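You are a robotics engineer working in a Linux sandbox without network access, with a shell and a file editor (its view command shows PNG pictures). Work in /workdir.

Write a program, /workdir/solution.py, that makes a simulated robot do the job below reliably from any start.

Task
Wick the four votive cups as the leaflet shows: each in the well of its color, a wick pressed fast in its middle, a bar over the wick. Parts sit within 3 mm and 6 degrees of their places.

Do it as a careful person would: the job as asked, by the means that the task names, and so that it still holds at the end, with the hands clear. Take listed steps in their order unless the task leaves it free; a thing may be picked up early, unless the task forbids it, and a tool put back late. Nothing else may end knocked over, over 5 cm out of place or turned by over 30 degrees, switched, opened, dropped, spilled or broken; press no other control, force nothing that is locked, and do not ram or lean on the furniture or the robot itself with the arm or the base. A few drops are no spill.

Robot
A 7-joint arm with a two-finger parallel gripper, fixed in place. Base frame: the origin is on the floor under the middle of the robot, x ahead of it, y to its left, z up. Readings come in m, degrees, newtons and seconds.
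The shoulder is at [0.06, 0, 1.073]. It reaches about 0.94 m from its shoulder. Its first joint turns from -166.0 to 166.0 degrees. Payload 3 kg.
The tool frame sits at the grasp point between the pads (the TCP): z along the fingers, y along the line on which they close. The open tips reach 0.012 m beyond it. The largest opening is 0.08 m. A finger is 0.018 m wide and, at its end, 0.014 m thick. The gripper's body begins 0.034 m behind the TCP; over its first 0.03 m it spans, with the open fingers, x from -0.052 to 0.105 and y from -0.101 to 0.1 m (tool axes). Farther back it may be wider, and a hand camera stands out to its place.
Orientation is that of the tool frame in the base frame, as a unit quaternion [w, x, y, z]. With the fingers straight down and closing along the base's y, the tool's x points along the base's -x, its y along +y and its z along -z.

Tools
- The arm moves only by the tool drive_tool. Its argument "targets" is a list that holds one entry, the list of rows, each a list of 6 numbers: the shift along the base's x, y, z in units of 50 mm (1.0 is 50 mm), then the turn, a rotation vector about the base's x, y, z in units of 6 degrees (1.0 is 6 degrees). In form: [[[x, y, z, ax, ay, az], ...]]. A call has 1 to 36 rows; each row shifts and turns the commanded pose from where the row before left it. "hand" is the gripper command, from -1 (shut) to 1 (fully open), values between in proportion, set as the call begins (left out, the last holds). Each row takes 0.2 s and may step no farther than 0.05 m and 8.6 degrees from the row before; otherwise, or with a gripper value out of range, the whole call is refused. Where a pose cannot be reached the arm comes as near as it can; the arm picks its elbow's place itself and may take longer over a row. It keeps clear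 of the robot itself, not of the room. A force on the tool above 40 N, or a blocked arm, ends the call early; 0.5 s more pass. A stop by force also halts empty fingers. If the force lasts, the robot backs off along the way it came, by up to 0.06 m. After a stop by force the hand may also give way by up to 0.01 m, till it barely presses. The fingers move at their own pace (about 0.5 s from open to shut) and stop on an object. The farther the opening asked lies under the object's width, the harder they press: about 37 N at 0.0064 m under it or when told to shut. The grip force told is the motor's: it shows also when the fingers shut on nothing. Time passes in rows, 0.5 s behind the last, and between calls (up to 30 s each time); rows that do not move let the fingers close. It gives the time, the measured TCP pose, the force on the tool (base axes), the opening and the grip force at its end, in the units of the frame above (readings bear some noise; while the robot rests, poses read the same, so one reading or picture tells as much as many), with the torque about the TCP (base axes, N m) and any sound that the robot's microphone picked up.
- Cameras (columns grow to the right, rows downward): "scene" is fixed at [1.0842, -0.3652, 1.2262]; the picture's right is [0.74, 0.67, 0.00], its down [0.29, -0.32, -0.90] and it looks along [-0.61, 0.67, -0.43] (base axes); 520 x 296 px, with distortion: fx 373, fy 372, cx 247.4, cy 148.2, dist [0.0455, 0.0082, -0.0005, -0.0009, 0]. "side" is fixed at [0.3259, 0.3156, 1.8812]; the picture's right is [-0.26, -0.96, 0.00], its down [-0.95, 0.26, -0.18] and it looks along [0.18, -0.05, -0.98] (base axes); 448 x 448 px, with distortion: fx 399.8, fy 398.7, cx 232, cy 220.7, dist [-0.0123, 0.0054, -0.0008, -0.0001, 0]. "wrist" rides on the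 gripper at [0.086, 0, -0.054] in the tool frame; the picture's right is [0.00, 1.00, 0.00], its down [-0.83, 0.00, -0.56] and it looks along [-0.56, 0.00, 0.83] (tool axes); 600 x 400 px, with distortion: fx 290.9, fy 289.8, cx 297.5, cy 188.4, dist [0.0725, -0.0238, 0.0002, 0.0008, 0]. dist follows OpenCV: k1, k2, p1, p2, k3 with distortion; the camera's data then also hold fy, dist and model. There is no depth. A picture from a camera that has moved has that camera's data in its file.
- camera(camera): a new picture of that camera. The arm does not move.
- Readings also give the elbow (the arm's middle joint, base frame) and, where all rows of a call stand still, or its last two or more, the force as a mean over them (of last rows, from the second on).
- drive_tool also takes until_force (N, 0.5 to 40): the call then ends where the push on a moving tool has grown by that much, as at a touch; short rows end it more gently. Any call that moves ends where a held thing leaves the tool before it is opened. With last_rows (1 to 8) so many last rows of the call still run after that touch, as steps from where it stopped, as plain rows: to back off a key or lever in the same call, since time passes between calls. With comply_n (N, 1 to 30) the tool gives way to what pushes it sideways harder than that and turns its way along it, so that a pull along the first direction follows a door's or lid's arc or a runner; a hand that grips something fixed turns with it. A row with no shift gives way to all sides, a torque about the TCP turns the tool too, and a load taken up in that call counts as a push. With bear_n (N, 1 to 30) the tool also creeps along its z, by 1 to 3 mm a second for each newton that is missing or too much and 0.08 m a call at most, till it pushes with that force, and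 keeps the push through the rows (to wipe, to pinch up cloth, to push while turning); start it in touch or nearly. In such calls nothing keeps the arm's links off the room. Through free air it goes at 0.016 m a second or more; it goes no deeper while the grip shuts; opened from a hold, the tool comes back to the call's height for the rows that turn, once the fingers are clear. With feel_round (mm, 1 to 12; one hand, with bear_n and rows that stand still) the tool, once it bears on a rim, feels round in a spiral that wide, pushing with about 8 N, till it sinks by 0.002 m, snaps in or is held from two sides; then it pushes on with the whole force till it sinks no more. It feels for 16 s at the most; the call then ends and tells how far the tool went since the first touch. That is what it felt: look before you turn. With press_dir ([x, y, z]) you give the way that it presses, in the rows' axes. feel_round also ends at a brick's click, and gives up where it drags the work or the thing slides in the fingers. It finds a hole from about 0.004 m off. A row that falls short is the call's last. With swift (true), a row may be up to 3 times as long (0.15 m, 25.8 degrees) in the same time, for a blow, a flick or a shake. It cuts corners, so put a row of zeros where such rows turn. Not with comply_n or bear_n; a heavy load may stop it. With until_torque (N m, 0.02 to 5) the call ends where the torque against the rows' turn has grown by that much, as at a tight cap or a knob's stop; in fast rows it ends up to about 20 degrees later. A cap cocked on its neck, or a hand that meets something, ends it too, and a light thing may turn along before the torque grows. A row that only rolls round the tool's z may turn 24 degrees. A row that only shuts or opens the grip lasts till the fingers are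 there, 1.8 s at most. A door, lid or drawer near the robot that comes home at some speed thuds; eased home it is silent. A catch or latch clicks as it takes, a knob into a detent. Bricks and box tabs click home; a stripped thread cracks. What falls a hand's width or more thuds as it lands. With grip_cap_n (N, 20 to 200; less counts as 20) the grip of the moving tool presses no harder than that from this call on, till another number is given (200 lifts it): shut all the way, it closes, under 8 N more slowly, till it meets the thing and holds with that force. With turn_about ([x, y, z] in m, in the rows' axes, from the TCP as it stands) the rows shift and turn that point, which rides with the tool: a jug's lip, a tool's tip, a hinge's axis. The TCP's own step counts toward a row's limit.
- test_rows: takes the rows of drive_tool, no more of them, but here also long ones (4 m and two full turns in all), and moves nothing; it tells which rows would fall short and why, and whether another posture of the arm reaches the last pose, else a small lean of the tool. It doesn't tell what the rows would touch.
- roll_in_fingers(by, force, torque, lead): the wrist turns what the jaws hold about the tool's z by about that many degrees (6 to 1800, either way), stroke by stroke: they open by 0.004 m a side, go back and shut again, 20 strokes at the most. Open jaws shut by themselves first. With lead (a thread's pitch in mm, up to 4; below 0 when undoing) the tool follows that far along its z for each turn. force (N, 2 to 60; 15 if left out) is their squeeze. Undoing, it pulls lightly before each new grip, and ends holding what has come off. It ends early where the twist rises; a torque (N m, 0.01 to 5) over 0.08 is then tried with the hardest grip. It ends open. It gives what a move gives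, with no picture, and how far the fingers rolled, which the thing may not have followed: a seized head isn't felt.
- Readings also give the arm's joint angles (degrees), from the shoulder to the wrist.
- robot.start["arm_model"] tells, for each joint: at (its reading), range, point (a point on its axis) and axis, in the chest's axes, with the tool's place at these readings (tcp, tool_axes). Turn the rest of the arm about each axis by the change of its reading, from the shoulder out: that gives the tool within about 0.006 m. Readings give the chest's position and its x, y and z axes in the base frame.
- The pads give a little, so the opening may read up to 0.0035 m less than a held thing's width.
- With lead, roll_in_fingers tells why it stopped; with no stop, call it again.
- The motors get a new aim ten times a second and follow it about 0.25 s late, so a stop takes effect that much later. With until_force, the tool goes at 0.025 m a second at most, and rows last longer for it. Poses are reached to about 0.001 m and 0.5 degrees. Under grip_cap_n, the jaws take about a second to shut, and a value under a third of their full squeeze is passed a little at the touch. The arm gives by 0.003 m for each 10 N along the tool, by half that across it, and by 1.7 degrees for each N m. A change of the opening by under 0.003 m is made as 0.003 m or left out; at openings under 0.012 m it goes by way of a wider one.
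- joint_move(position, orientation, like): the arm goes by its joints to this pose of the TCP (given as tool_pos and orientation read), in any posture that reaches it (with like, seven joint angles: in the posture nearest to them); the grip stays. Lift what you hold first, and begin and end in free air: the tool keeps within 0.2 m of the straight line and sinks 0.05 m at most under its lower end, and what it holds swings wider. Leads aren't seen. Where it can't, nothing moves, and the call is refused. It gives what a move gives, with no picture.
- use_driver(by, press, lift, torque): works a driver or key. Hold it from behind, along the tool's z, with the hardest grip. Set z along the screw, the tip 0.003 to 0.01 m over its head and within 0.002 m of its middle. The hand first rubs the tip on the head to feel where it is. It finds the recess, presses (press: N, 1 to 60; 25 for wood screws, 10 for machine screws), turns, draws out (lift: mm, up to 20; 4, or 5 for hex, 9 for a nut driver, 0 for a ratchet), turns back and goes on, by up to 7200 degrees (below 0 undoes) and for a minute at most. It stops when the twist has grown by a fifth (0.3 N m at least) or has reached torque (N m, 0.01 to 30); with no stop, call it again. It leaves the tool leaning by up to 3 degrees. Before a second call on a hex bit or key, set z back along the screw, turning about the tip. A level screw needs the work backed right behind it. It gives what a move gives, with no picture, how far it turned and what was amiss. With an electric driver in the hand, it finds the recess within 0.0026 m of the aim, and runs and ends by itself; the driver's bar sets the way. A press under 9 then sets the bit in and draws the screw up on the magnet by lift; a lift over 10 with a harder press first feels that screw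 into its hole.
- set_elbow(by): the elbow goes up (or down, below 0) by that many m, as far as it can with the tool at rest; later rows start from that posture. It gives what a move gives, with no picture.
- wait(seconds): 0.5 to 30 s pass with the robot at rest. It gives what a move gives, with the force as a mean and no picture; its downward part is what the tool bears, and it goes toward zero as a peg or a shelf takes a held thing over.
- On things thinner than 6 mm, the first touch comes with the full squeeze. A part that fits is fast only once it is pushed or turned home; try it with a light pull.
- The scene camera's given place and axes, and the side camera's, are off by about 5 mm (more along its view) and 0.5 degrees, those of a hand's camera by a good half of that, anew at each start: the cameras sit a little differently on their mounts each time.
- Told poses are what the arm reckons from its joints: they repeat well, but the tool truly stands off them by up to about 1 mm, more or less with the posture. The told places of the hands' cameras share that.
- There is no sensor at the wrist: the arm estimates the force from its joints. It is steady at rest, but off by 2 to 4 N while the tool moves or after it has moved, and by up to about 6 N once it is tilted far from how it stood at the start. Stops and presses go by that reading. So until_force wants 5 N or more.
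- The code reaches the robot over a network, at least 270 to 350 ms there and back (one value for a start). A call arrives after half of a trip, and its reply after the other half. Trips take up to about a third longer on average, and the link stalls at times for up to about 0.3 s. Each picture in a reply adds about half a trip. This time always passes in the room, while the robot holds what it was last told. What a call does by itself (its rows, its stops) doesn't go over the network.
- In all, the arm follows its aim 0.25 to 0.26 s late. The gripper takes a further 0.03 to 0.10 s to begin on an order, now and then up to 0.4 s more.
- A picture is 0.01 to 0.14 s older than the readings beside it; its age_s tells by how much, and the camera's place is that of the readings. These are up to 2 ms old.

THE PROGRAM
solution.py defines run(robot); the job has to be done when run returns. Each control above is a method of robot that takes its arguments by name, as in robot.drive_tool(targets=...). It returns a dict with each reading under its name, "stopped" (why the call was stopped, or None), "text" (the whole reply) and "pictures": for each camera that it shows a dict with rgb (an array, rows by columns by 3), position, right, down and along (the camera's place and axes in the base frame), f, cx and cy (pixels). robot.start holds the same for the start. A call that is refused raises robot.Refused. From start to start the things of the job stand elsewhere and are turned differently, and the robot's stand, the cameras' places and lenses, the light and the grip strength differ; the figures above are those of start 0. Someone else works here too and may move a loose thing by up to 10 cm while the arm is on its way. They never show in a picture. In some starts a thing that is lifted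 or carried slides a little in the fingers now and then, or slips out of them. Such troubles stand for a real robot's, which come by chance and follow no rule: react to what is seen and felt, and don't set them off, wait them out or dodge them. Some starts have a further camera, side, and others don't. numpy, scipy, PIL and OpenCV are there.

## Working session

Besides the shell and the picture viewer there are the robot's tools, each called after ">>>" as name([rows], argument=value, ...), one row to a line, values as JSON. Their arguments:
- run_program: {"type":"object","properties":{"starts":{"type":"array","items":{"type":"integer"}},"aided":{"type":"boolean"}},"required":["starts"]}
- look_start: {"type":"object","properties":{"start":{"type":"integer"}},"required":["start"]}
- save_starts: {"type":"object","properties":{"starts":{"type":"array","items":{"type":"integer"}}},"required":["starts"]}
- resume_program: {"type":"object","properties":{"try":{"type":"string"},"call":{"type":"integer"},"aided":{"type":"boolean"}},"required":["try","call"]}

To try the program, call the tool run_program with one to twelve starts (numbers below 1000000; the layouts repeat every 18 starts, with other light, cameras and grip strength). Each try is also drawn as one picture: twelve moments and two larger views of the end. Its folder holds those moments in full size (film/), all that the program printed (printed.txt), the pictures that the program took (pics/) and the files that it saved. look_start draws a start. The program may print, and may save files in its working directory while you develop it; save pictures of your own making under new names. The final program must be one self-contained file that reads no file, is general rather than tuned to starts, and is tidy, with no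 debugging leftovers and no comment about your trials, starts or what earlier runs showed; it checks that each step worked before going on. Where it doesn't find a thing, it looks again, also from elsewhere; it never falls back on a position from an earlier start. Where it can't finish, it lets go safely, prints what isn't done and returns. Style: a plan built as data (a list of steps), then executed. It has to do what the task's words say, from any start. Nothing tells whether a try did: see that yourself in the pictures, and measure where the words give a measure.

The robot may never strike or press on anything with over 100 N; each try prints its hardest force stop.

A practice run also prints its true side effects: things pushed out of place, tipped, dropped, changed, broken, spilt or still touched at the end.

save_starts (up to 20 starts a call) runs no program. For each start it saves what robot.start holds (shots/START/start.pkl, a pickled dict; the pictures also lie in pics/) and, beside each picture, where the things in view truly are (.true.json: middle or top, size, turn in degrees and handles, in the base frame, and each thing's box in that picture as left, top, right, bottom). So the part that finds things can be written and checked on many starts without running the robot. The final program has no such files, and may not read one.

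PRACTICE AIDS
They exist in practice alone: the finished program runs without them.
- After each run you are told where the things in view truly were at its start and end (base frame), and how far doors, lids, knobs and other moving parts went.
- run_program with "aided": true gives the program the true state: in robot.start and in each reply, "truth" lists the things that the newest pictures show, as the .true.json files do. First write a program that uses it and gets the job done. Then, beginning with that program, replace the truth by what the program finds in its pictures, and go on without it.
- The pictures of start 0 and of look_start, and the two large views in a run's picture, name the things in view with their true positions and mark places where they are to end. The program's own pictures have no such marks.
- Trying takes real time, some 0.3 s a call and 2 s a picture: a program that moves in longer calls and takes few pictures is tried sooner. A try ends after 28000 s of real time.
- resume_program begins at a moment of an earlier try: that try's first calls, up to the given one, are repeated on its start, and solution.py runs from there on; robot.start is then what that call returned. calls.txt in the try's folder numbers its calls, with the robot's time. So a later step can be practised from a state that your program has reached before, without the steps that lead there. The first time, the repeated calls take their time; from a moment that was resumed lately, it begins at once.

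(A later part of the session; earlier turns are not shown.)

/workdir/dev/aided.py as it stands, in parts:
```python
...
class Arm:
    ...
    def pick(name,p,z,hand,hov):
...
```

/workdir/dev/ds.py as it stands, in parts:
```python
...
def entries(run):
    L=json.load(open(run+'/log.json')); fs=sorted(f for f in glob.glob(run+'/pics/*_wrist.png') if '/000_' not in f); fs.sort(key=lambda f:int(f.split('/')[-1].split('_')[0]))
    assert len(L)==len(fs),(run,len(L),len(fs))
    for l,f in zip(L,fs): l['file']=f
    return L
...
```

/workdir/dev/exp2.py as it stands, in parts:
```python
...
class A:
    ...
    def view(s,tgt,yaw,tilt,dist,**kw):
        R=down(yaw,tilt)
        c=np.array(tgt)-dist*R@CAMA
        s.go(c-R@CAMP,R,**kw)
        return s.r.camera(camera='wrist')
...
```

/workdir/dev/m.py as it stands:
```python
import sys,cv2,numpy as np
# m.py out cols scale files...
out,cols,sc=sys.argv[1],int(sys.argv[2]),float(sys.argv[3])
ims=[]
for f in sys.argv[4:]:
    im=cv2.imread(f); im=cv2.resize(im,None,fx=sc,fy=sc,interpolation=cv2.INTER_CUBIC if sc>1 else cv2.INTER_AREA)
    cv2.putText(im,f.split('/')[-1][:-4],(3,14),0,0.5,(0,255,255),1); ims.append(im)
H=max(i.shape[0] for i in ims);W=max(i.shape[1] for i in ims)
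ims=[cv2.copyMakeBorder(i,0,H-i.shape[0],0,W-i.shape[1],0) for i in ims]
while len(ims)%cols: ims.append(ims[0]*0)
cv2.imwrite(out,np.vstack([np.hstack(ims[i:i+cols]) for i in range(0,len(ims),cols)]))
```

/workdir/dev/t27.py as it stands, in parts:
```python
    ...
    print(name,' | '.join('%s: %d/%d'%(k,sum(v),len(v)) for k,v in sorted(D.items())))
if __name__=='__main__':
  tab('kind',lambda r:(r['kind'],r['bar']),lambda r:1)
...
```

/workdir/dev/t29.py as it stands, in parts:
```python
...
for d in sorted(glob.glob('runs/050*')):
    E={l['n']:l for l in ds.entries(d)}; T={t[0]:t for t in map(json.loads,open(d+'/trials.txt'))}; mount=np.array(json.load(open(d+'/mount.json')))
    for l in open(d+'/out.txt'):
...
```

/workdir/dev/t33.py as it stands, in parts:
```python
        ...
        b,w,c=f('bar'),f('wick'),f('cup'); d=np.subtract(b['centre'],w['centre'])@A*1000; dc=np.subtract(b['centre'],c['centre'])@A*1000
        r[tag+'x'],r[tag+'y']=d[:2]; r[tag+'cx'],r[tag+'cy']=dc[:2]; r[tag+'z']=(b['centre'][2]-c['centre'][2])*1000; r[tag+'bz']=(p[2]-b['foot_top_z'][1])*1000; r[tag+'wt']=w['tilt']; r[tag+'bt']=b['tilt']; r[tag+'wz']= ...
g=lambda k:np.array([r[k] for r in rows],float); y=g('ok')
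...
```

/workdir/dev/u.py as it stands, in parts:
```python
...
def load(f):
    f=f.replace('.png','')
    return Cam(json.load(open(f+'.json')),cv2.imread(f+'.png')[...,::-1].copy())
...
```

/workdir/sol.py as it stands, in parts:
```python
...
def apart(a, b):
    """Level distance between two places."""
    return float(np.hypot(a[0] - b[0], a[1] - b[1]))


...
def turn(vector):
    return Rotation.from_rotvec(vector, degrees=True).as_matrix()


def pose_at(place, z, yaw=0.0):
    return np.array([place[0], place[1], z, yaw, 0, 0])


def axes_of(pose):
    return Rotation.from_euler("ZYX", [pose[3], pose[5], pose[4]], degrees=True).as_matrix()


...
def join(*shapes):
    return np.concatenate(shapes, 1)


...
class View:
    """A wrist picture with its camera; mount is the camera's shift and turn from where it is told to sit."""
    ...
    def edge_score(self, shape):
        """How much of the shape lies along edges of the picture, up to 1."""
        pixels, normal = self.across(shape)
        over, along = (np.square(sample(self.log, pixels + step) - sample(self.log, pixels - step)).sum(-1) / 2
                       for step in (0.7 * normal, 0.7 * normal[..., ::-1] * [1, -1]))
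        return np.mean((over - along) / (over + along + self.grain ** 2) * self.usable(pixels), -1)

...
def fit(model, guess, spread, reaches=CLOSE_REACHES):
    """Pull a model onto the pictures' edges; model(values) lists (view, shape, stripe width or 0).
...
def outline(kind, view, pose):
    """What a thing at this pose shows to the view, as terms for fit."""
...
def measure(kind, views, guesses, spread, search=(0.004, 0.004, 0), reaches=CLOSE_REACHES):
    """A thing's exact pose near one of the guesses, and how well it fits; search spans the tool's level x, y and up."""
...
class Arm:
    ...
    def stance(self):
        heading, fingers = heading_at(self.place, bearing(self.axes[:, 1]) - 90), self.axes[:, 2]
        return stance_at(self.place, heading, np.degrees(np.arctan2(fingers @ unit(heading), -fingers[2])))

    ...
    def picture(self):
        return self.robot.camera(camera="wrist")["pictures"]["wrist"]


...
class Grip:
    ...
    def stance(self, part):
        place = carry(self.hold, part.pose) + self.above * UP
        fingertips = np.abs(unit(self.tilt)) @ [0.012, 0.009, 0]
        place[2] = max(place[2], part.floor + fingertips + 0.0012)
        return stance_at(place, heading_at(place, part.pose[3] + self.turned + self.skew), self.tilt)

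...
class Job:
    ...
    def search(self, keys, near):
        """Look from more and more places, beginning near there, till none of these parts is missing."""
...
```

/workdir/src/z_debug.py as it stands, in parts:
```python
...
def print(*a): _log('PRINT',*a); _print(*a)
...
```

```bash
cd /workdir && cat > dev/t37.py <<'EOF'
import glob,json,sys,collections,numpy as np
R=[]
for d in sorted(glob.glob(f'runs/{sys.argv[1]}_*')):
    s=int(d.split('start')[1]); S={}
    for l in open(d+'/out.txt'):
        if ' SLID ' in l: r=json.loads(l.split(' SLID ')[1]); S.setdefault(r['c'],[]).append(r)
    try: T={t[0]:t for t in map(json.loads,open(d+'/trials.txt'))}
    except Exception: T={}
    for c,rs in S.items():
        t=T.get(c); r=rs[-1]; print(s,c[0],len(rs),'FAST' if t and t[1] else 'LOOSE' if t and t[2] else '-',r['inside'],r['miss'],r['bar'][0][2],r['bar'][1:],r['text'])
        if t and t[2]: R.append(dict(r,ok=t[1],s=s))
def tab(name,key):
    D=collections.defaultdict(list)
    for r in R: D[key(r)].append(r['ok'])
    print(name,' | '.join('%s: %d/%d'%(k,sum(v),len(v)) for k,v in sorted(D.items())))
tab('inside',lambda r:r['inside']); tab('s',lambda r:r['s'])
EOF
python3 dev/t37.py 054
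```

```text
142 w 1 FAST 0.0015 [-0.3, 0.14] 0.806 [0, -0.0] []
142 g 1 FAST 0.0035 [-0.16, 0.65] 0.806 [0, -0.0] []
142 b 1 FAST 0.0035 [-0.43, 0.0] 0.806 [0, 0.2] []
142 r 1 FAST 0.0035 [0.27, -0.5] 0.806 [0, -0.0] []
143 w 1 FAST 0.0015 [0.29, 0.1] 0.806 [0, 0.8] []
143 g 1 FAST 0.0015 [-0.73, -0.41] 0.806 [0, -0.4] []
143 b 1 FAST 0.0015 [0.03, 0.25] 0.806 [0, -0.1] []
143 r 1 FAST 0.0035 [0.28, -0.15] 0.806 [0, 0.5] []
144 w 1 FAST 0.0015 [0.13, -0.67] 0.806 [0, -0.4] []
144 g 1 FAST 0.0035 [-0.25, 0.14] 0.806 [0, 0.2] []
144 b 1 FAST 0.0035 [-0.14, 0.22] 0.806 [0, -0.2] []
144 r 1 FAST 0.0035 [0.18, -0.25] 0.806 [0, 0.1] []
145 w 1 FAST 0.0015 [-0.09, -0.19] 0.806 [0, -0.5] []
145 g 1 FAST 0.0015 [0.34, -0.02] 0.806 [0, 0.2] []
145 b 1 FAST 0.0015 [0.07, 0.39] 0.806 [0, -0.6] []
145 r 1 FAST 0.0015 [-0.16, -0.2] 0.806 [0, 0.3] []
146 w 1 FAST 0.0015 [2.89, 0.23] 0.806 [0, 0.4] []
146 g 1 FAST 0.0035 [-0.38, -0.01] 0.806 [0, 0.4] []
146 b 1 FAST 0.0015 [-0.31, 0.2] 0.806 [0, -0.4] []
146 r 1 - 0.0015 [0.29, 0.27] 0.806 [0, 0.5] []
147 w 1 FAST 0.0015 [0.49, 0.09] 0.806 [0, 0.5] []
147 g 1 FAST 0.0035 [-0.18, 0.28] 0.806 [0, -0.2] []
147 b 1 FAST 0.0015 [-0.5, -0.02] 0.806 [0, 2.4] []
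147 r 1 FAST 0.0015 [0.47, 0.13] 0.806 [0, 0.2] []
148 w 1 FAST 0.0015 [-0.38, 0.66] 0.806 [0, 2.3] []
148 g 1 FAST 0.0015 [-0.07, -0.02] 0.806 [0, 0.2] []
148 b 1 FAST 0.0015 [-0.16, 0.1] 0.806 [0, 0.4] []
148 r 1 FAST 0.0015 [0.25, -0.18] 0.806 [0, 4.2] []
149 w 1 FAST 0.0035 [0.09, -0.23] 0.806 [0, -0.4] []
149 g 1 - 0.0015 [0.29, 0.34] 0.806 [0, 0.0] []
149 b 1 FAST 0.0035 [0.03, -0.04] 0.806 [0, -0.3] []
149 r 1 FAST 0.0035 [-0.16, 0.39] 0.806 [0, -0.7] []
150 w 1 FAST 0.0035 [0.14, -0.48] 0.806 [0, 0.2] []
150 g 1 FAST 0.0015 [0.54, 0.42] 0.806 [0, 0.1] []
150 b 1 FAST 0.0035 [-0.04, -0.31] 0.806 [0, 0.8] []
150 r 1 FAST 0.0015 [0.68, 0.12] 0.806 [0, -0.3] []
151 w 1 FAST 0.0015 [0.17, 0.12] 0.806 [0, 0.5] []
151 g 1 FAST 0.0015 [-0.01, 0.21] 0.806 [0, 0.2] []
151 b 1 FAST 0.0015 [0.02, 0.38] 0.806 [0, 0.3] []
151 r 1 FAST 0.0015 [-0.24, 0.29] 0.806 [0, -0.0] []
152 w 1 FAST 0.0035 [-0.37, 0.27] 0.806 [0, -0.0] []
152 g 1 FAST 0.0015 [-0.37, 0.26] 0.806 [0, -0.7] []
152 b 1 FAST 0.0015 [-0.61, 0.48] 0.806 [0, 1.3] []
152 r 1 LOOSE 0.0035 [-0.45, 0.18] 0.806 [0, 0.2] []
153 w 1 FAST 0.0035 [-0.51, 0.17] 0.806 [0, -0.5] []
153 g 1 FAST 0.0035 [0.33, 0.17] 0.806 [0, 0.3] []
153 b 1 FAST 0.0015 [0.05, -0.43] 0.806 [0, -0.5] []
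153 r 1 FAST 0.0035 [0.43, -0.23] 0.806 [0, 0.3] []
inside 0.0015: 27/27 | 0.0035: 18/19
s 142: 4/4 | 143: 4/4 | 144: 4/4 | 145: 4/4 | 146: 3/3 | 147: 4/4 | 148: 4/4 | 149: 3/3 | 150: 4/4 | 151: 4/4 | 152: 3/4 | 153: 4/4
```

```bash
cd /workdir
grep -n "PRINT" runs/054_start*/out.txt | grep -v "All four"; awk '/> lay_bar white/,/SLID/' runs/054_start146/out.txt | cut -c1-220 | tail -75
```

```text
runs/054_start142/out.txt:169: 360.3 #206 PRINT wick in the blue cup: the wick slipped out of the fingers
runs/054_start146/out.txt:253: 538.8 #327 PRINT bar on the white cup: the bar slipped out of the fingers
runs/054_start149/out.txt:317: 626.6 #387 PRINT bar on the red cup: the bar slipped out of the fingers
runs/054_start150/out.txt:223: 489.9 #281 PRINT wick in the red cup: the wick slipped out of the fingers
 515.9 #317 > lay_bar white
 515.9 #317   > approach <bar  [ 0.5176  0.1269  0.754  28.    ] l0 p0 s0.94 m0> <g 0+0 t0+0 h(0, 0, 0.0055) w0.016>
 521.0 #319     m bar q0.99 d [ 0.1 -0.  -0.   0.6  0.   0. ] tool [ -0.2   0.4 106.1] err [-0.7 -0.5 -0. ] tilt 0
 524.0 #321     m bar q0.96 d [ 0.  -0.  -0.1  0.1  0.   0. ] tool [-0.4 -0.6 41.2] err [-0.7 -0.6 -0.1] tilt 0
 529.2 #324     m bar q0.98 d [-0.4 -0.1 -0.1 -0.1  0.   0. ] tool [-0.1 -0.4  5.2] err [-1.  -0.7 -0.1] tilt 0
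 529.2 #324   < approach -> True
 532.9 #326   = pick_up <bar  [ 0.517   0.1273  0.754  28.5914] l0 p0 s0.94 m0> <g 0+0 t0+0 h(0, 0, 0.0055) w0.016> -> True
 538.8 #327   STOP stopped in row 26: the held thing left the tool; the commanded pose is now the measured one ['stopped in row 26: the held thing left the tool; the commanded pose is now the measured one'] [0.501, 0.540
 538.8 #327 PRINT bar on the white cup: the bar slipped out of the fingers
 542.3 #329 > lay_bar white
 542.3 #329   > search ((bar,None)) [ 0.617   0.5081  0.754  38.      0.      0.    ]
 547.4 #331     stock + <bar  [  0.5367   0.5355   0.754  148.    ] l0 p0 s0.84 m0?> -
 547.4 #331     examine <bar  [  0.5367   0.5355   0.754  148.    ] l0 p0 s0.84 m0?>
 556.4 #337     recognise <bar  [  0.5367   0.5353   0.7544 327.4225] l0 p0 s0.99 m0> mid [0.5367 0.5353 0.7474] truth ([0.537, 0.535, 0.747], 0) cpu 0.7
 556.4 #337   > approach <bar  [ 0.6164  0.5077  0.754  38.    ] l0 p0 s0.96 m0> <g 0+0 t0+0 h(0, 0, 0.0055) w0.016>
 563.3 #339     m bar q1.00 d [ 0.4 -0.2 -0.   0.3  0.   0. ] tool [ -1.   -0.1 105.6] err [-0.3 -0.3 -0. ] tilt 0
 566.2 #341     m bar q0.98 d [-0.2  0.  -0.1  0.   0.   0. ] tool [ 0.  -0.5 39.8] err [-0.5 -0.3 -0.1] tilt 0
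 571.4 #344     m bar q0.96 d [-0.3 -0.1  0.2  0.1  0.   0. ] tool [-0.5 -0.1  5.6] err [-0.9 -0.4  0.2] tilt 0
 571.4 #344   < approach -> True
 575.1 #346   = pick_up <bar  [ 0.6161  0.5076  0.754  38.4113] l0 p0 s0.96 m0> <g 0+0 t0+0 h(0, 0, 0.0055) w0.016> -> True
 582.0 #349   m plate q0.83 d [-0.3 -1.   0.  -0.1  0.   0. ] tool  err [-0.6 -0.6 -0.1] tilt 0
 582.0 #349   > wick_offset white
 584.3 #351     m rim q0.98 d [ 0.4  0.7  0.1  0.   0.  -0. ] tool [-0.9 38.8 68.2] err [ 0.5 -0.7  0.1] tilt 0
 587.0 #353     m rim q0.98 d [ 0.1  0.6 -0.1  0.  -0.   0. ] tool [ -0.6 -41.6  67.8] err [ 0.2 -0.7 -0.1] tilt 0
 587.0 #353   < wick_offset -> [-0.0007 -0.0002  0.    ]
 590.6 #355   > line_up 
 590.6 #356     m bar q0.97 d [-1.3  0.7 -2.5  0.1  0.5  2.2] tool [-0.9 -0.2  7.8] err [-0.1 -0.4 -1.3] tilt 2
 592.5 #358     m bar q0.95 d [-1.1  0.9 -2.4  0.2  0.4 -0.3] tool [-0.9 -0.2  7.8] err [ 0.4 -0.1 -0.6] tilt 1
 592.5 #358     m rim q0.92 d [ 0.4  0.8 -0.1  0.  -0.   0. ] tool [ 2.4 -1.2 54.1] err [ 0.5 -0.5 -0.1] tilt 0
 594.4 #359     miss [ 2.9 -0.4] False
 594.4 #360     m bar q0.95 d [-1.3  0.9 -1.9  0.2  0.4 -0.3] tool [-0.9 -0.2  7.8] err [ 0.2 -0.2 -0.5] tilt 1
 594.4 #360     m rim q0.89 d [ 0.1  0.8  0.1  0.  -0.   0. ] tool [ 1.1  0.3 54.2] err [ 0.2 -0.6  0.1] tilt 0
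 596.2 #361     miss [1.57 1.15] False
 596.2 #362     m bar q0.97 d [-1.   0.9 -1.7  0.1  0.4 -0.2] tool [-0.6 -0.2  7.5] err [ 0.5 -0.2  0.5] tilt 1
 596.2 #362     m rim q0.90 d [ 0.2  1.1 -0.   0.  -0.   0. ] tool [ 0.2 -0.4 54. ] err [ 0.4 -0.2 -0. ] tilt 0
 598.1 #363     miss [0.38 0.38] False
 598.1 #364     m bar q0.95 d [-1.4  0.9 -1.9  0.2  0.3 -0.3] tool [-0.8 -0.2  7.7] err [ 0.1 -0.3  0. ] tilt 1
 598.1 #364     m rim q0.90 d [ 0.   0.8 -0.   0.  -0.   0. ] tool [ 1.7 -0.6 53.7] err [ 0.2 -0.5 -0. ] tilt 0
 600.0 #365     miss [2.1 0.2] False
 600.0 #366     m bar q0.95 d [-1.7  1.3 -2.3  0.2  0.1 -0.5] tool [-1.3 -0.2  8.1] err [-0.2  0.  -0.3] tilt 1
 600.0 #366     m rim q0.90 d [ 0.1  0.8 -0.   0.  -0.   0. ] tool [ 1.7 -0.6 53.7] err [ 0.2 -0.5 -0. ] tilt 0
 601.8 #367     miss [2.6  0.24] False
 601.8 #368     m bar q0.97 d [-0.9  1.  -2.3  0.2  0.4 -0.3] tool [-0.8 -0.2  7.7] err [ 0.4 -0.3 -0.1] tilt 1
 601.8 #368     m rim q0.90 d [ 0.4  0.7 -0.1  0.  -0.   0. ] tool [ 0.3 -0.5 53.7] err [ 0.5 -0.6 -0.1] tilt 0
 603.7 #369     miss [0.76 0.35] False
 603.7 #370     m bar q0.97 d [-0.7  0.8 -2.1  0.1  0.3 -0.1] tool [-0.6 -0.2  7.5] err [ 0.6 -0.5  0.1] tilt 1
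 603.7 #370     m rim q0.93 d [ 0.3  0.8 -0.1  0.  -0.   0. ] tool [ 0.3 -0.5 53.7] err [ 0.5 -0.6 -0.1] tilt 0
 605.6 #371     miss [0.47 0.35] False
 605.6 #372     m bar q0.97 d [-1.5  1.5 -2.5  0.3  0.1 -0.6] tool [-1.5 -0.2  8.2] err [-0.3  0.3 -0.6] tilt 1
 605.6 #372     m rim q0.91 d [ 0.2  0.9 -0.1  0.  -0.   0. ] tool [ 1.7 -0.6 53.6] err [ 0.3 -0.5 -0.1] tilt 0
 607.4 #373     miss [2.89 0.23] False
 607.4 #373   < line_up -> [  0.4127   0.6633   0.8494 131.9237   0.137   -0.5927]
 608.9 #376   BAR SEATED white [0.1, 0.0, 1.5]
 611.6 #378   SLID {"c": "white", "inside": 0.0015, "n": 375, "miss": [2.89, 0.23], "bar": [[0.413, 0.663, 0.806], 0, 0.4], "text": []}
```

```bash
cd /workdir && awk '/JOB END/,0' runs/054_start149/out.txt | cut -c1-200 | head -30; awk '/JOB END/,0' runs/054_start146/out.txt | cut -c1-200 | tail -12; cat runs/054_start149/trials.txt | cut -c1-200; grep -h STOP runs/054_*/out.txt | cut -c1-150 | grep -v "thud" | head -20
```

```text
 735.6 #444 JOB END
 739.4 #446 m plate q0.84 d [-0.2  0.   0.1  0.   0.   0. ] tool  err [-0.2  0.7  0.2] tilt 0
 763.5 #455 STOP None ['heard: thud, thud, thud'] [0.5083, 0.0388, 1.0515] [2.1, -0.7, -0.2] 0.0797 [-7.5, -16.0, 11.9, 138.8, 4.2, 56.6, -93.3]
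 768.7 #457 m plate q0.92 d [-0.1  0.   0.1 -0.   0.   0. ] tool [-11.8  41.  125.1] err [-0.3  0.7  0.3] tilt 0
 777.8 #462 STOP stopped in row 4: the held thing left the tool; the commanded pose is now the measured one ['stopped in row 4: the held thing left the tool; the commanded pose is now the measured one
 797.3 #468 m plate q0.77 d [ 0.1 -0.1 -0.1 -0.   0.   0. ] tool [-12.2 -44.6 124.5] err [-0.3  0.6  0.2] tilt 0
 821.3 #477 STOP None ['heard: crash, thud'] [0.5091, 0.0385, 1.0513] [4.3, -2.6, -1.5] 0.0796 [-13.8, -16.1, 18.1, 138.4, 5.3, 57.0, -94.4]
 826.8 #479 m plate q0.87 d [ 0.3  0.  -0.2  0.   0.   0. ] tool  err [0.  0.6 0. ] tilt 0
 851.0 #488 STOP None ['heard: thud, thud, thud'] [0.5079, 0.0382, 1.0504] [2.4, -0.3, 0.6] 0.0801 [-15.1, -16.4, 19.3, 138.8, 6.2, 56.8, -95.0]
 851.0 #488 end
 751.7 #472 JOB END
 755.3 #474 m plate q0.87 d [-0.1 -0.7 -0.  -0.   0.   0. ] tool  err [-0.2 -0.3 -0. ] tilt 0
 780.9 #483 STOP None ['heard: thud, thud, thud, thud'] [0.5057, -0.0619, 1.0492] [0.3, -0.2, 2.7] 0.08 [-45.7, -19.0, 36.1, 138.6, 13.2, 57.6, -100.0]
 786.6 #485 m plate q0.97 d [-0.2  0.2  0.   0.   0.   0. ] tool [-12.1  41.3 125.5] err [-0.3 -0.1  0. ] tilt 0
 811.1 #494 STOP None ['heard: crash, thud, thud, thud'] [0.5062, -0.0628, 1.0498] [0.7, 0.3, 2.5] 0.0796 [-46.5, -19.0, 36.7, 138.3, 13.3, 57.9, -100.6]
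 816.4 #496 m plate q0.94 d [-0.2 -0.1 -0.1  0.   0.   0. ] tool [-12.3 -43.8 125.1] err [-0.6 -0.2 -0.1] tilt 0
 840.5 #505 STOP None ['heard: crash, thud, thud'] [0.5061, -0.0628, 1.0503] [-0.2, -0.5, 3.0] 0.08 [-46.1, -19.2, 36.4, 138.5, 13.2, 57.6, -100.7]
 845.6 #507 m plate q0.95 d [-0.1  0.5 -0.2  0.1  0.   0. ] tool  err [-0.7  0.3 -0.3] tilt 0
 860.3 #513 STOP stopped in row 19: the held thing left the tool; the commanded pose is now the measured one ['heard: thud, thud', 'stopped in row 19: the held thing left the tool; the commanded pose 
 862.1 #515 end
["white", true, true, [108, [0.51, 0.014, 1.057]], [108, [0.508, 0.03, 1.052]], ["white votive cup", [0.292, 0.609, 0.778], 0, [0.292, 0.608, 0.795], 0, [0.292, 0.608, 0.806], 0]]
["green", false, false, [0, [0.209, 0.588, 0.778]], [96, [0.493, -0.001, 0.005]], ["green votive cup", [0.21, 0.587, 0.778], 0, [0.21, 0.587, 0.795], 0, [0.21, 0.587, 0.806], 0]]
["blue", true, true, [108, [0.511, 0.013, 1.058]], [108, [0.509, 0.03, 1.053]], ["blue votive cup", [0.127, 0.565, 0.778], 0, [0.127, 0.565, 0.796], 0, [0.126, 0.565, 0.806], 0]]
["red", true, true, [108, [0.51, 0.013, 1.059]], [108, [0.508, 0.03, 1.054]], ["red votive cup", [0.043, 0.544, 0.778], 0, [0.043, 0.543, 0.795], 0, [0.044, 0.543, 0.806], 0]]
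 360.3 #206   STOP stopped in row 4: the held thing left the tool; the commanded pose is now the measured one ['stopped in row 4: the held thing left 
 184.0 #93   STOP stopped in row 8: the force on the tool changed by as much as was asked; the commanded pose now lies on the row's line, as far along
 186.7 #94   STOP stopped in row 2: it sank and bears again, or is held from two sides; the commanded pose is now the measured one [] [0.3177, 0.715, 
 291.4 #158     STOP stopped in row 8: the force on the tool changed by as much as was asked; the commanded pose now lies on the row's line, as far al
  83.7 #37   STOP stopped in row 9: the force on the tool changed by as much as was asked; the commanded pose now lies on the row's line, as far along
 139.9 #59   STOP stopped in row 9: the force on the tool changed by as much as was asked; the commanded pose now lies on the row's line, as far along
 210.8 #95   STOP stopped in row 9: the force on the tool changed by as much as was asked; the commanded pose now lies on the row's line, as far along
 284.4 #135   STOP stopped in row 9: the force on the tool changed by as much as was asked; the commanded pose now lies on the row's line, as far alon
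 538.8 #327   STOP stopped in row 26: the held thing left the tool; the commanded pose is now the measured one ['stopped in row 26: the held thing lef
 102.8 #50   STOP stopped in row 8: the force on the tool changed by as much as was asked; the commanded pose now lies on the row's line, as far along
 109.5 #51   STOP stopped in row 2: it sank and bears again, or is held from two sides; the commanded pose is now the measured one [] [0.5047, 0.4812,
 143.7 #70   STOP stopped in row 10: the force on the tool changed by as much as was asked; the commanded pose now lies on the row's line, as far alon
 197.4 #103   STOP stopped in row 9: the force on the tool changed by as much as was asked; the commanded pose now lies on the row's line, as far alon
 777.8 #462 STOP stopped in row 4: the held thing left the tool; the commanded pose is now the measured one ['stopped in row 4: the held thing left th
  90.8 #41   STOP stopped in row 10: the force on the tool changed by as much as was asked; the commanded pose now lies on the row's line, as far alon
 129.8 #62   STOP stopped in row 9: the force on the tool changed by as much as was asked; the commanded pose now lies on the row's line, as far along
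 489.9 #281   STOP stopped in row 2: the held thing left the tool; the commanded pose is now the measured one ['stopped in row 2: the held thing left 
  71.8 #34   STOP stopped in row 10: the force on the tool changed by as much as was asked; the commanded pose now lies on the row's line, as far alon
 110.1 #57   STOP stopped in row 9: the force on the tool changed by as much as was asked; the commanded pose now lies on the row's line, as far along
 144.6 #76   STOP stopped in row 9: the force on the tool changed by as much as was asked; the commanded pose now lies on the row's line, as far along
```

```bash
cd /workdir && cp src/b_job.py dev/b_job_v7.py && grep -n "PRINT" runs/05[01]_start*/out.txt | grep -v "All four" | cut -c1-170; awk '/> fix_wick red/,/PRINT/' runs/051_start157/out.txt | cut -c1-260 | head -70
```

```text
runs/050_start142/out.txt:50: 119.5 #58 PRINT green cup: the cup does not sit right in the fingers
runs/050_start142/out.txt:250: 566.3 #334 PRINT bar on the white cup: the bar slipped out of the fingers
runs/050_start146/out.txt:109: 236.8 #130 PRINT wick in the white cup: the white cup does not show in its well
runs/050_start146/out.txt:121: 259.3 #147 PRINT wick in the white cup: the white cup does not show in its well
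runs/050_start146/out.txt:135: 283.5 #166 PRINT wick in the white cup: the white cup does not show in its well
runs/050_start146/out.txt:149: 307.9 #185 PRINT wick in the white cup: the white cup does not show in its well
runs/050_start146/out.txt:274: 583.5 #352 PRINT bar on the blue cup: the bar slipped out of the fingers
runs/050_start146/out.txt:356: 710.0 #430 PRINT Not done: wick in the white cup, bar on the white cup, last look at the white cup
runs/050_start150/out.txt:240: 556.9 #327 PRINT wick in the red cup: the red cup does not show in its well
runs/050_start150/out.txt:252: 579.6 #344 PRINT wick in the red cup: the red cup does not show in its well
runs/050_start150/out.txt:266: 603.7 #363 PRINT wick in the red cup: the red cup does not show in its well
runs/050_start150/out.txt:278: 626.2 #380 PRINT wick in the red cup: the red cup does not show in its well
runs/050_start150/out.txt:385: 791.9 #481 PRINT Not done: wick in the red cup, bar on the red cup, last look at the red cup
runs/051_start157/out.txt:242: 525.7 #310 PRINT wick in the red cup: the red cup does not show in its well
runs/051_start157/out.txt:252: 545.6 #324 PRINT wick in the red cup: the red cup does not show in its well
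runs/051_start157/out.txt:259: 555.5 #332 PRINT wick in the red cup: no wick stands upright in the red cup
runs/051_start157/out.txt:266: 564.1 #339 PRINT wick in the red cup: the red cup does not show in its well
runs/051_start157/out.txt:367: 734.8 #435 PRINT Not done: wick in the red cup, bar on the red cup, last look at the red cup
runs/051_start158/out.txt:99: 240.1 #122 PRINT wick in the white cup: the wick slipped out of the fingers
runs/051_start158/out.txt:220: 525.9 #292 PRINT wick in the red cup: the wick slipped out of the fingers
runs/051_start158/out.txt:418: 901.2 #505 PRINT judge no wick stands upright in the white cup
runs/051_start160/out.txt:487:1159.4 #717 PRINT judge the red cup does not show in its well
runs/051_start162/out.txt:628:1704.4 #1031 PRINT TIME CAP
runs/051_start163/out.txt:91: 255.0 #128 PRINT red cup: the cup slipped out of the fingers
runs/051_start163/out.txt:184: 490.4 #274 PRINT wick in the green cup: the wick slipped out of the fingers
runs/051_start163/out.txt:474:1047.7 #620 PRINT judge the white cup does not show in its well
runs/051_start164/out.txt:528:1162.0 #755 PRINT judge the red cup does not show in its well
runs/051_start165/out.txt:446: 894.7 #545 PRINT judge the white cup does not show in its well
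 473.8 #279 > fix_wick red
 473.8 #279   > approach <wick  [0.739  0.2211 0.74   0.    ] l0 p0 s0.93 m0> <g 15+0 t0+0 h(0, 0, 0.067) w0.0024>
 479.0 #281     m wick q1.00 d [-0.1  0.  -0.   0.   0.1  0. ] tool [ -0.1   1.6 167.3] err [ 0.1  0.2 -0. ] tilt 0
 482.0 #283     m wick q0.98 d [ 0.2 -0.1  0.   0.   0.  -0. ] tool [  1.5  -0.5 102.3] err [0.3 0.1 0. ] tilt 0
 487.2 #286     m wick q0.92 d [ 0.3 -0.2  0.   0.  -0.  -0. ] tool [ 1.7 -0.6 67.8] err [ 0.6 -0.1  0. ] tilt 0
 487.2 #286   < approach -> True
 490.8 #288   = pick_up <wick  [0.7396 0.2219 0.74   0.    ] l0 p0 s0.94 m0> <g 15+0 t0+0 h(0, 0, 0.067) w0.0024> -> True
 498.7 #291   m plate q0.98 d [ 0.1  0.1 -0.1 -0.   0.   0. ] tool  err [ 0.7 -0.   0. ] tilt 0
 498.7 #291   > line_up  0.0005
 498.7 #292     m wick q0.59 d [ 0.2  1.4 -1.2  0.  -0.1  0.1] tool [-1.4 -0.4 68.4] err [-7.3  8.5  0.2] tilt 16
 498.7 #292     m rim q0.95 d [-0.2  0.5  0.3  0.  -0.   0. ] tool [-0.3  0.3 85.3] err [1.  0.2 0.3] tilt 0
 501.0 #293     miss [1.1  0.73] False
 501.0 #294     m wick q0.56 d [-0.   0.9 -9.   0.  -0.   0.1] tool [-1.1 -0.4 76.5] err [-9.3 10.2 -8.9] tilt 18
 501.0 #294     m rim q0.93 d [-0.4  0.4  0.3  0.  -0.  -0. ] tool [-1.  -0.4 85.3] err [0.8 0.1 0.3] tilt 0
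 501.0 #294     miss [0.13 0.02] True
 501.0 #294   < line_up -> [ 0.5127  0.5852  0.8131  0.     -0.0244  0.0571]
 509.6 #298   > make_fast red
 511.6 #300     m plate q0.98 d [-0.2 -0.2 -0.1 -0.   0.   0. ] tool  err [ 0.5 -0.2 -0.1] tilt 0
 511.6 #300     > wick_offset red
 513.8 #302       m rim q0.56 d [-2.2 -0.2  0.   0.   0.   0. ] tool [-3.1 41.6 67.9] err [ -2.2   0.4 -10. ] tilt 10
 516.2 #304       m rim q0.51 d [0.9 2.6 0.  0.  0.  0. ] tool [ -0.8 -41.7  67.9] err [  0.9   3.2 -10. ] tilt 10
 516.2 #304     < wick_offset -> [-0.0006 -0.0003  0.    ]
 518.4 #306     m rim q0.54 d [-2.   2.2  0.1  0.   0.   0.1] tool [-3.1  0.3 55.7] err [-2.   2.7 -9.9] tilt 10
 525.7 #310     m rim q0.36 d [ 1.4 -2.3  0.   0.   0.   0. ] tool [ 5.   0.8 37.2] err [  1.4  -1.8 -10. ] tilt 10
 525.7 #310 PRINT wick in the red cup: the red cup does not show in its well
 529.4 #312 > fix_wick red
 529.4 #312   > make_fast red
 531.3 #314     m plate q0.97 d [-0.   0.1  0.  -0.   0.   0. ] tool  err [ 0.5 -0.1 -0. ] tilt 0
 531.3 #314     > wick_offset red
 533.4 #316       m rim q0.55 d [-2.8 -0.3 -0.1  0.  -0.  -0. ] tool [-2.  41.6 68.5] err [ -2.8   0.4 -10.1] tilt 10
 535.8 #318       m rim q0.52 d [ 0.4  2.9  0.1  0.   0.  -0. ] tool [ -2.6 -41.6  68.7] err [ 0.4  3.5 -9.9] tilt 10
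 535.8 #318     < wick_offset -> [-0.0014  0.0012  0.    ]
 538.0 #320     m rim q0.58 d [-1.9  2.1  0.1  0.   0.   0. ] tool [-2.3  0.6 55.2] err [-1.9  2.7 -9.9] tilt 10
 545.6 #324     m rim q0.36 d [ 2.9 -0.8  0.   0.   0.   0. ] tool [ 6.7 -0.8 37.9] err [  2.9  -0.1 -10. ] tilt 10
 545.6 #324 PRINT wick in the red cup: the red cup does not show in its well
 549.1 #326 > fix_wick red
 549.1 #326   > make_fast red
 550.9 #328     m plate q0.97 d [ 0.2  0.2 -0.1 -0.   0.   0. ] tool  err [ 0.7  0.1 -0.1] tilt 0
 550.9 #328     > wick_offset red
 553.1 #330       m rim q0.52 d [-2.4 -0.5 -0.   0.  -0.   0. ] tool [-2.  41.9 68.6] err [ -2.2   0.3 -10. ] tilt 10
 555.5 #332       m rim q0.57 d [ 0.2  2.6 -0.1  0.  -0.   0. ] tool [ -2.2 -41.3  68.2] err [  0.4   3.4 -10.1] tilt 10
 555.5 #332 PRINT wick in the red cup: no wick stands upright in the red cup
 557.7 #333 > fix_wick red
 557.7 #333   > make_fast red
 559.5 #335     m plate q0.98 d [ 0.1 -0.2 -0.   0.   0.   0. ] tool  err [ 0.8 -0.1 -0.2] tilt 0
 559.5 #335     > wick_offset red
 561.7 #337       m rim q0.53 d [-2.7 -0.3 -0.   0.   0.  -0. ] tool [-2.1 41.6 67.6] err [ -2.4   0.4 -10. ] tilt 10
 564.1 #339       m rim q0.36 d [ 2.4  0.5 -0.   0.  -0.  -0. ] tool [  0.9 -41.3  68.2] err [  2.7   1.1 -10. ] tilt 10
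 564.1 #339 PRINT wick in the red cup: the red cup does not show in its well
```

```bash
cd /workdir && cat dev/drop.py; cat dev/mont.py; cat dev/at.py
```

```text
# ---- bench: deliberately dropped parts, no pressing
_CAP[0]=1300
_rng=np.random.default_rng(int(_time.time()*1e6)%2**31); _N={'cup':0,'wick':0,'bar':0}
Job.make_fast=lambda self,c,f: None
PLAN[:]=[s for s in PLAN if 'last look' not in s.name]
_bring=Job.bring
def _drop(j,tag):
    a=j.arm; k=j.held.kind; a.drive([],rest=3,opening=0.08); _log('DROP',tag,k,_s(a.stance)); a.grip(0); j.check_hold()
def _bring2(self,c,z):
    k=self.held.kind; _N[k]+=1; a=self.arm
    if _N[k]==2:
        way=self.route(self.station(c,z)); way=[w for w in way if not self.on_plate(w[:3],0.07)][:int(_rng.uniform(6,14))] or way[:6]
        a.follow(way); s=raised(a.stance,0.9)
        for t in _rng.permutation([-1,1]):
            e=stance_at(s,s[3],t*_rng.uniform(*{'cup':(55,70),'wick':(40,65),'bar':(40,65)}[k]))
            if all(map(reachable,sweep(s,e))) and clearance(e,0.08,self.obstacles())>0.02: a.follow(sweep(a.stance,s)+sweep(s,e)); break
        if k=='bar':
            a.drive([(np.zeros(3),unit(a.stance[3])*_rng.choice([-22,22]))])
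        _drop(self,'topple')
    _bring(self,c,z)
def _hover2(self,c,z):
    if self.held and _N[self.held.kind]==4 and self.ready():
        _N[self.held.kind]+=1; way=self.route(self.station(c,z)); d=_rng.uniform(0.005,0.09)
        self.arm.follow([w for i,w in enumerate(way) if i==0 or apart(w,self.well(c))>d]); _drop(self,'plate')
    return _hover(self,c,z)
_hover=Job.hover; Job.bring=_bring2; Job.hover=_hover2
import pickle,sys,numpy as np,cv2,json
from PIL import Image
for cam,cols,sc in (('scene',3,1),('wrist',3,0.9),('side',4,1)):
    ims=[]
    for s in range(18):
        d=pickle.load(open(f'shots/{s}/start.pkl','rb'))
        if cam in d['pictures']:
            im=d['pictures'][cam]['rgb'].copy()
            im=cv2.resize(im,None,fx=sc,fy=sc,interpolation=cv2.INTER_AREA)
            cv2.putText(im,str(s),(5,25),0,0.9,(255,255,0),2)
            ims.append(im)
    print(cam,set(i.shape for i in ims))
    while len(ims)%cols: ims.append(ims[0]*0)
    M=np.vstack([np.hstack(ims[i:i+cols]) for i in range(0,len(ims),cols)])
    Image.fromarray(M).save(f'dev/m_{cam}.png')
for s in range(18):
    d=pickle.load(open(f'shots/{s}/start.pkl','rb'))
    th={}
    for cam in d['pictures']:
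        for t in json.load(open(f'shots/{s}/pics/000_{cam}.true.json'))['things']:
            th[(t['name'],tuple(t['centre']))]=t
    print(s,d['tool_pos'],d['orientation'],d['chest position'],d['joint angles'],list(d['pictures']), d['pictures']['scene']['position'])
    for k in sorted(th):
        t=th[k]; print('   ',t['name'],t['centre'],t['size'],t['yaw'],'r=%.2f'%np.hypot(t['centre'][0]-0.06,t['centre'][1])) if s<5 else None
# at.py run cols scale t1 t2 ... : montage of the pictures nearest to these times
import sys,subprocess; sys.path.insert(0,'dev'); import ds
run=sys.argv[1]; L=ds.entries(run)
fs=[min(L,key=lambda l:abs(l['time_s']-float(t)))['file'] for t in sys.argv[4:]]
print(fs); subprocess.run(['python3','dev/m.py','/tmp/a.png',sys.argv[2],sys.argv[3],*fs])
```

```bash
cd /workdir && cat dev/m.py; python3 dev/at.py runs/051_start157 2 1 487.2 498.7 501 511.6; python3 - <<'EOF'
import sys; sys.path.insert(0,'dev'); import ds,json
for e in ds.entries('runs/051_start157'):
    if 485<e['time_s']<515: print(e['time_s'],e['tool_pos'],e['opening'],[(t['name'],t['centre'],t['tilt']) for t in e['truth'] if ('wick' in t['name'] or 'red' in t['name']) and abs(t['centre'][0]-e['tool_pos'][0])+abs(t['centre'][1]-e['tool_pos'][1])<0.05])
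EOF
sed -n '/^28[7-9] \|^29[0-6] /p' runs/051_start157/calls.txt | cut -c1-200 | head -20; grep -h "m wick" runs/05[014]_*/out.txt | grep -o "tilt [0-9]*" | sort | uniq -c; grep -h "m wick" runs/04[23]_*/out.txt | grep -o "tilt [0-9]*" | sort | uniq -c
```

```text
import sys,cv2,numpy as np
# m.py out cols scale files...
out,cols,sc=sys.argv[1],int(sys.argv[2]),float(sys.argv[3])
ims=[]
for f in sys.argv[4:]:
    im=cv2.imread(f); im=cv2.resize(im,None,fx=sc,fy=sc,interpolation=cv2.INTER_CUBIC if sc>1 else cv2.INTER_AREA)
    cv2.putText(im,f.split('/')[-1][:-4],(3,14),0,0.5,(0,255,255),1); ims.append(im)
H=max(i.shape[0] for i in ims);W=max(i.shape[1] for i in ims)
ims=[cv2.copyMakeBorder(i,0,H-i.shape[0],0,W-i.shape[1],0) for i in ims]
while len(ims)%cols: ims.append(ims[0]*0)
cv2.imwrite(out,np.vstack([np.hstack(ims[i:i+cols]) for i in range(0,len(ims),cols)]))
['runs/051_start157/pics/324_wrist.png', 'runs/051_start157/pics/330_wrist.png', 'runs/051_start157/pics/333_wrist.png', 'runs/051_start157/pics/339_wrist.png']
487.2 [0.7404, 0.2223, 0.8073] 0.0264 [('votive wick', [0.739, 0.222, 0.777], 0)]
498.7 [0.5125, 0.5851, 0.8894] 0.0021 [('votive wick', [0.519, 0.578, 0.859], 16), ('red votive cup', [0.512, 0.585, 0.778], 0)]
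498.7 [0.5125, 0.5851, 0.8894] 0.0021 [('votive wick', [0.52, 0.578, 0.86], 16), ('red votive cup', [0.512, 0.585, 0.778], 0)]
501.0 [0.5127, 0.5843, 0.8891] 0.0021 [('votive wick', [0.522, 0.575, 0.861], 18), ('red votive cup', [0.512, 0.585, 0.778], 0)]
511.6 [0.513, 0.5849, 0.8855] 0.016 [('votive wick', [0.515, 0.582, 0.8], 13), ('red votive cup', [0.513, 0.584, 0.782], 10)]
513.8 [0.5414, 0.612, 0.8719] 0.016 []
287 489.4 s drive_tool
288 490.8 s drive_tool
289 496.1 s drive_tool
290 498.7 s drive_tool
291 499.0 s camera
292 499.6 s camera
293 501.0 s drive_tool
294 501.4 s camera
295 503.4 s drive_tool
296 505.4 s drive_tool
    680 tilt 0
     79 tilt 1
      1 tilt 16
      1 tilt 18
      9 tilt 2
    191 tilt 0
     42 tilt 1
```

View /tmp/a.png

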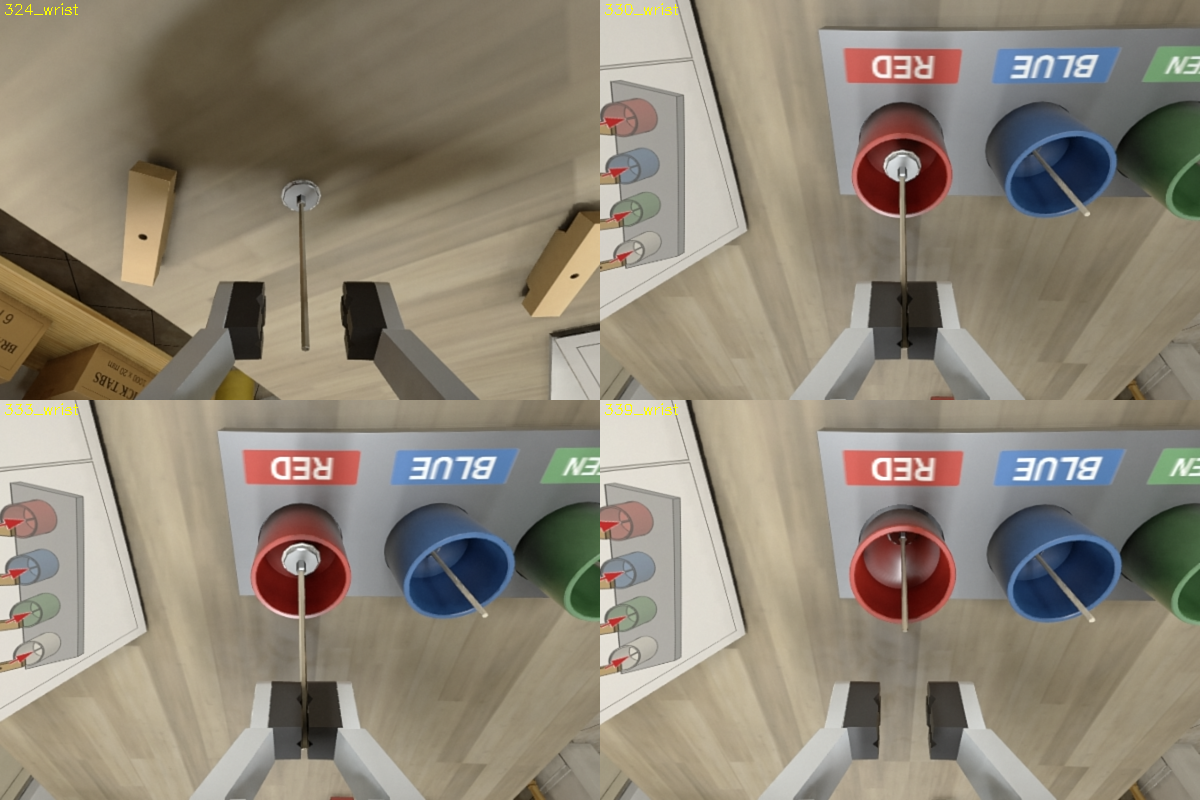

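```bash
cd /workdir && cat > dev/t38.py <<'EOF'
import glob,re,json,sys,numpy as np,collections
sys.path[:0]=['.','dev']
from sol import *
Q=collections.defaultdict(list)
for d in sorted(glob.glob('runs/04[2369]_*')+glob.glob('runs/05[0124]_*')):
    try: L=json.load(open(d+'/log.json'))
    except Exception: continue
    pl=next((t for l in L for t in l['truth'] or [] if 'plate' in t['name']),None); pick=None; inl=False
    for l in open(d+'/out.txt'):
        if 'JOB END' in l: break
        if '= pick_up' in l: pick=(float(l.split()[0]),l.split('<')[1].split()[0])
        if '> line_up' in l: inl=True
        if '< line_up' in l or 'PRINT' in l: inl=False
        m=re.search(r' m (wick|held cup|bar|rim) q([\d.]+)',l)
        if m and (inl or m[1]=='rim'): Q[m[1]].append(float(m[2]))
        if 'left the tool' in l and pl:
            p=np.array(eval(re.findall(r'\[[-\d., ]+\]',l)[0])); loc=(p-pl['centre'])@turn([0,0,pl['yaw']])
            print(d[5:],pick[1],'dt %.1f'%(float(l.split()[0])-pick[0]),'gap to plate %.3f'%np.linalg.norm(np.maximum(np.abs(loc[:2])-[.175,.055],0)),'z',p[2])
for k,v in Q.items(): print(k,len(v),np.percentile(v,[0,0.5,1,2,5,20,50]).round(2))
EOF
python3 dev/t38.py; grep -h "m held cup" runs/04[2369]_*/out.txt runs/05[0124]_*/out.txt | grep -o "tilt [0-9]*" | sort -k2 -n | uniq -c | tr '\n' ';'; echo; grep -h "m bar .* tool \[.* [5-9]\.[0-9]\] " runs/04[2369]_*/out.txt runs/05[0124]_*/out.txt | grep -o "tilt [0-9]*" | sort -k2 -n | uniq -c | tr '\n' ';'
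```

```text
042_start110 cup dt 1.6 gap to plate 0.192 z 0.8632
042_start112 bar dt 5.3 gap to plate 0.080 z 0.8762
042_start117 wick dt 4.4 gap to plate 0.058 z 0.9148
043_start123 cup dt 2.0 gap to plate 0.256 z 0.8861
046_start140 wick dt 23.8 gap to plate 0.118 z 0.9604
046_start141 wick dt 1.8 gap to plate 0.034 z 0.8468
050_start142 bar dt 1.8 gap to plate 0.109 z 0.8
050_start146 bar dt 3.1 gap to plate 0.088 z 0.8258
051_start158 wick dt 2.1 gap to plate 0.084 z 0.8463
051_start158 wick dt 20.3 gap to plate 0.119 z 0.9491
051_start163 cup dt 1.7 gap to plate 0.089 z 0.8201
051_start163 wick dt 2.1 gap to plate 0.330 z 0.8461
054_start142 wick dt 1.5 gap to plate 0.135 z 0.8727
054_start146 bar dt 5.9 gap to plate 0.104 z 0.8569
054_start149 bar dt 2.5 gap to plate 0.171 z 0.8929
054_start150 wick dt 1.2 gap to plate 0.190 z 0.8416
held cup 537 [0.34 0.42 0.58 0.7  0.73 0.76 0.8 ]
wick 470 [0.46 0.48 0.5  0.52 0.56 0.62 0.68]
rim 6699 [0.29 0.54 0.58 0.63 0.7  0.79 0.86]
bar 765 [0.37 0.54 0.58 0.61 0.68 0.87 0.95]
    422 tilt 0;    114 tilt 1;      1 tilt 2;
    517 tilt 0;    282 tilt 1;     71 tilt 2;
```

```bash
cd /workdir && cat > dev/t39.py <<'EOF'
import glob,json,sys,numpy as np,time
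sys.path[:0]=['.','dev']
from sol import *; import ds
from multiprocessing import Pool
def swing(view,stance):
    def model(v):
        pose=np.r_[0,0,0,stance[3],0,v[3]]; pose[:3]=stance[:3]+turn([0,0,stance[3]])@[v[0],v[1],0]-v[2]*axes_of(pose)[:,2]
        return outline('wick',view,pose)
    G=[np.array([0,0,l,s]) for l in np.arange(0.061,0.085,0.0008) for s in np.arange(-30,31,1.0)]
    sc=[view.edge_score(model(g)[0][1]) for g in G]
    best=[G[i] for i in np.argsort(sc)[::-1][:3]]
    return max((fit(model,g,[0.001,0.001,0.005,0.1+3]) for g in best),key=lambda p:p[1]),max(sc)
def one(d):
    mount=np.array(json.load(open(d+'/mount.json'))); R=[]; last=None
    for e in ds.entries(d):
        if e['opening']<0.004 and abs(e['tool_pos'][2]-0.889)<0.003 and e['tool_pos']!=last:
            last=e['tool_pos']; v=View(ds.picture(e['file']),mount,e['opening']); a=Arm.__new__(Arm); a.reading=e; s=a.stance
            t=min((t for t in e['truth'] if 'wick' in t['name']),key=lambda t:apart(t['centre'],s),default=None)
            if not t or t['centre'][2]<0.83: continue
            t0=time.time(); (x,q),sc=swing(v,s)
            p,q0=measure('wick',v,pose_at(s,s[2]-0.067),[0.0007, 0.001, 0.005, 0, 0.5, 0.5], (0.001, 0.001, 0.012))
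            R.append([int(d[-3:]),e['n'],t['tilt'],x[3],x[2]*1000,(s[2]-t['foot_top_z'][0])*1000,q,sc,q0,(s[2]-p[2])*1000,time.time()-t0])
    return R
if __name__=='__main__':
    R=np.array(sum(Pool(8).map(one,sorted(glob.glob('runs/05[14]_*'))),[])); np.set_printoptions(precision=2,suppress=True,linewidth=200)
    print(len(R)); n=R[R[:,2]<3]; print(np.percentile(n,[0,1,5,50,95,99,100],axis=0)); print(R[(R[:,2]>=3)|(np.abs(R[:,3])>3.5)])
EOF
nproc; time python3 dev/t39.py
```

```text
2
177
[[142.   107.     0.    -9.22  61.72  65.5    0.65   0.54   0.43  63.97   0.39]
 [142.   110.     0.    -8.24  63.77  65.85   0.67   0.59   0.49  64.74   0.4 ]
 [143.   115.     0.    -7.39  65.54  66.37   0.71   0.67   0.55  66.11   0.7 ]
 [153.   206.     0.    -4.    75.32  67.7    0.86   0.84   0.68  68.76   1.75]
 [165.   327.6    1.     3.24  81.67  70.03   0.97   0.93   0.88  71.8    1.89]
 [165.   379.54   2.     4.83  83.67  71.6    0.98   0.94   0.97  72.74   1.94]
 [165.   404.     2.     5.27  85.21  72.2    0.99   0.94   0.98  73.16   1.97]]
[[154.   173.     0.   ...   0.6   66.09   1.7 ]
 [154.   176.     0.   ...   0.66  67.96   1.66]
 [154.   255.     0.   ...   0.72  68.5    1.93]
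 ...
 [153.   261.     1.   ...   0.65  68.7    0.53]
 [153.   264.     1.   ...   0.75  70.35   0.54]
 [153.   270.     1.   ...   0.73  70.04   0.39]]
real	0m42.354s
user	1m21.953s
sys	0m0.895s
```

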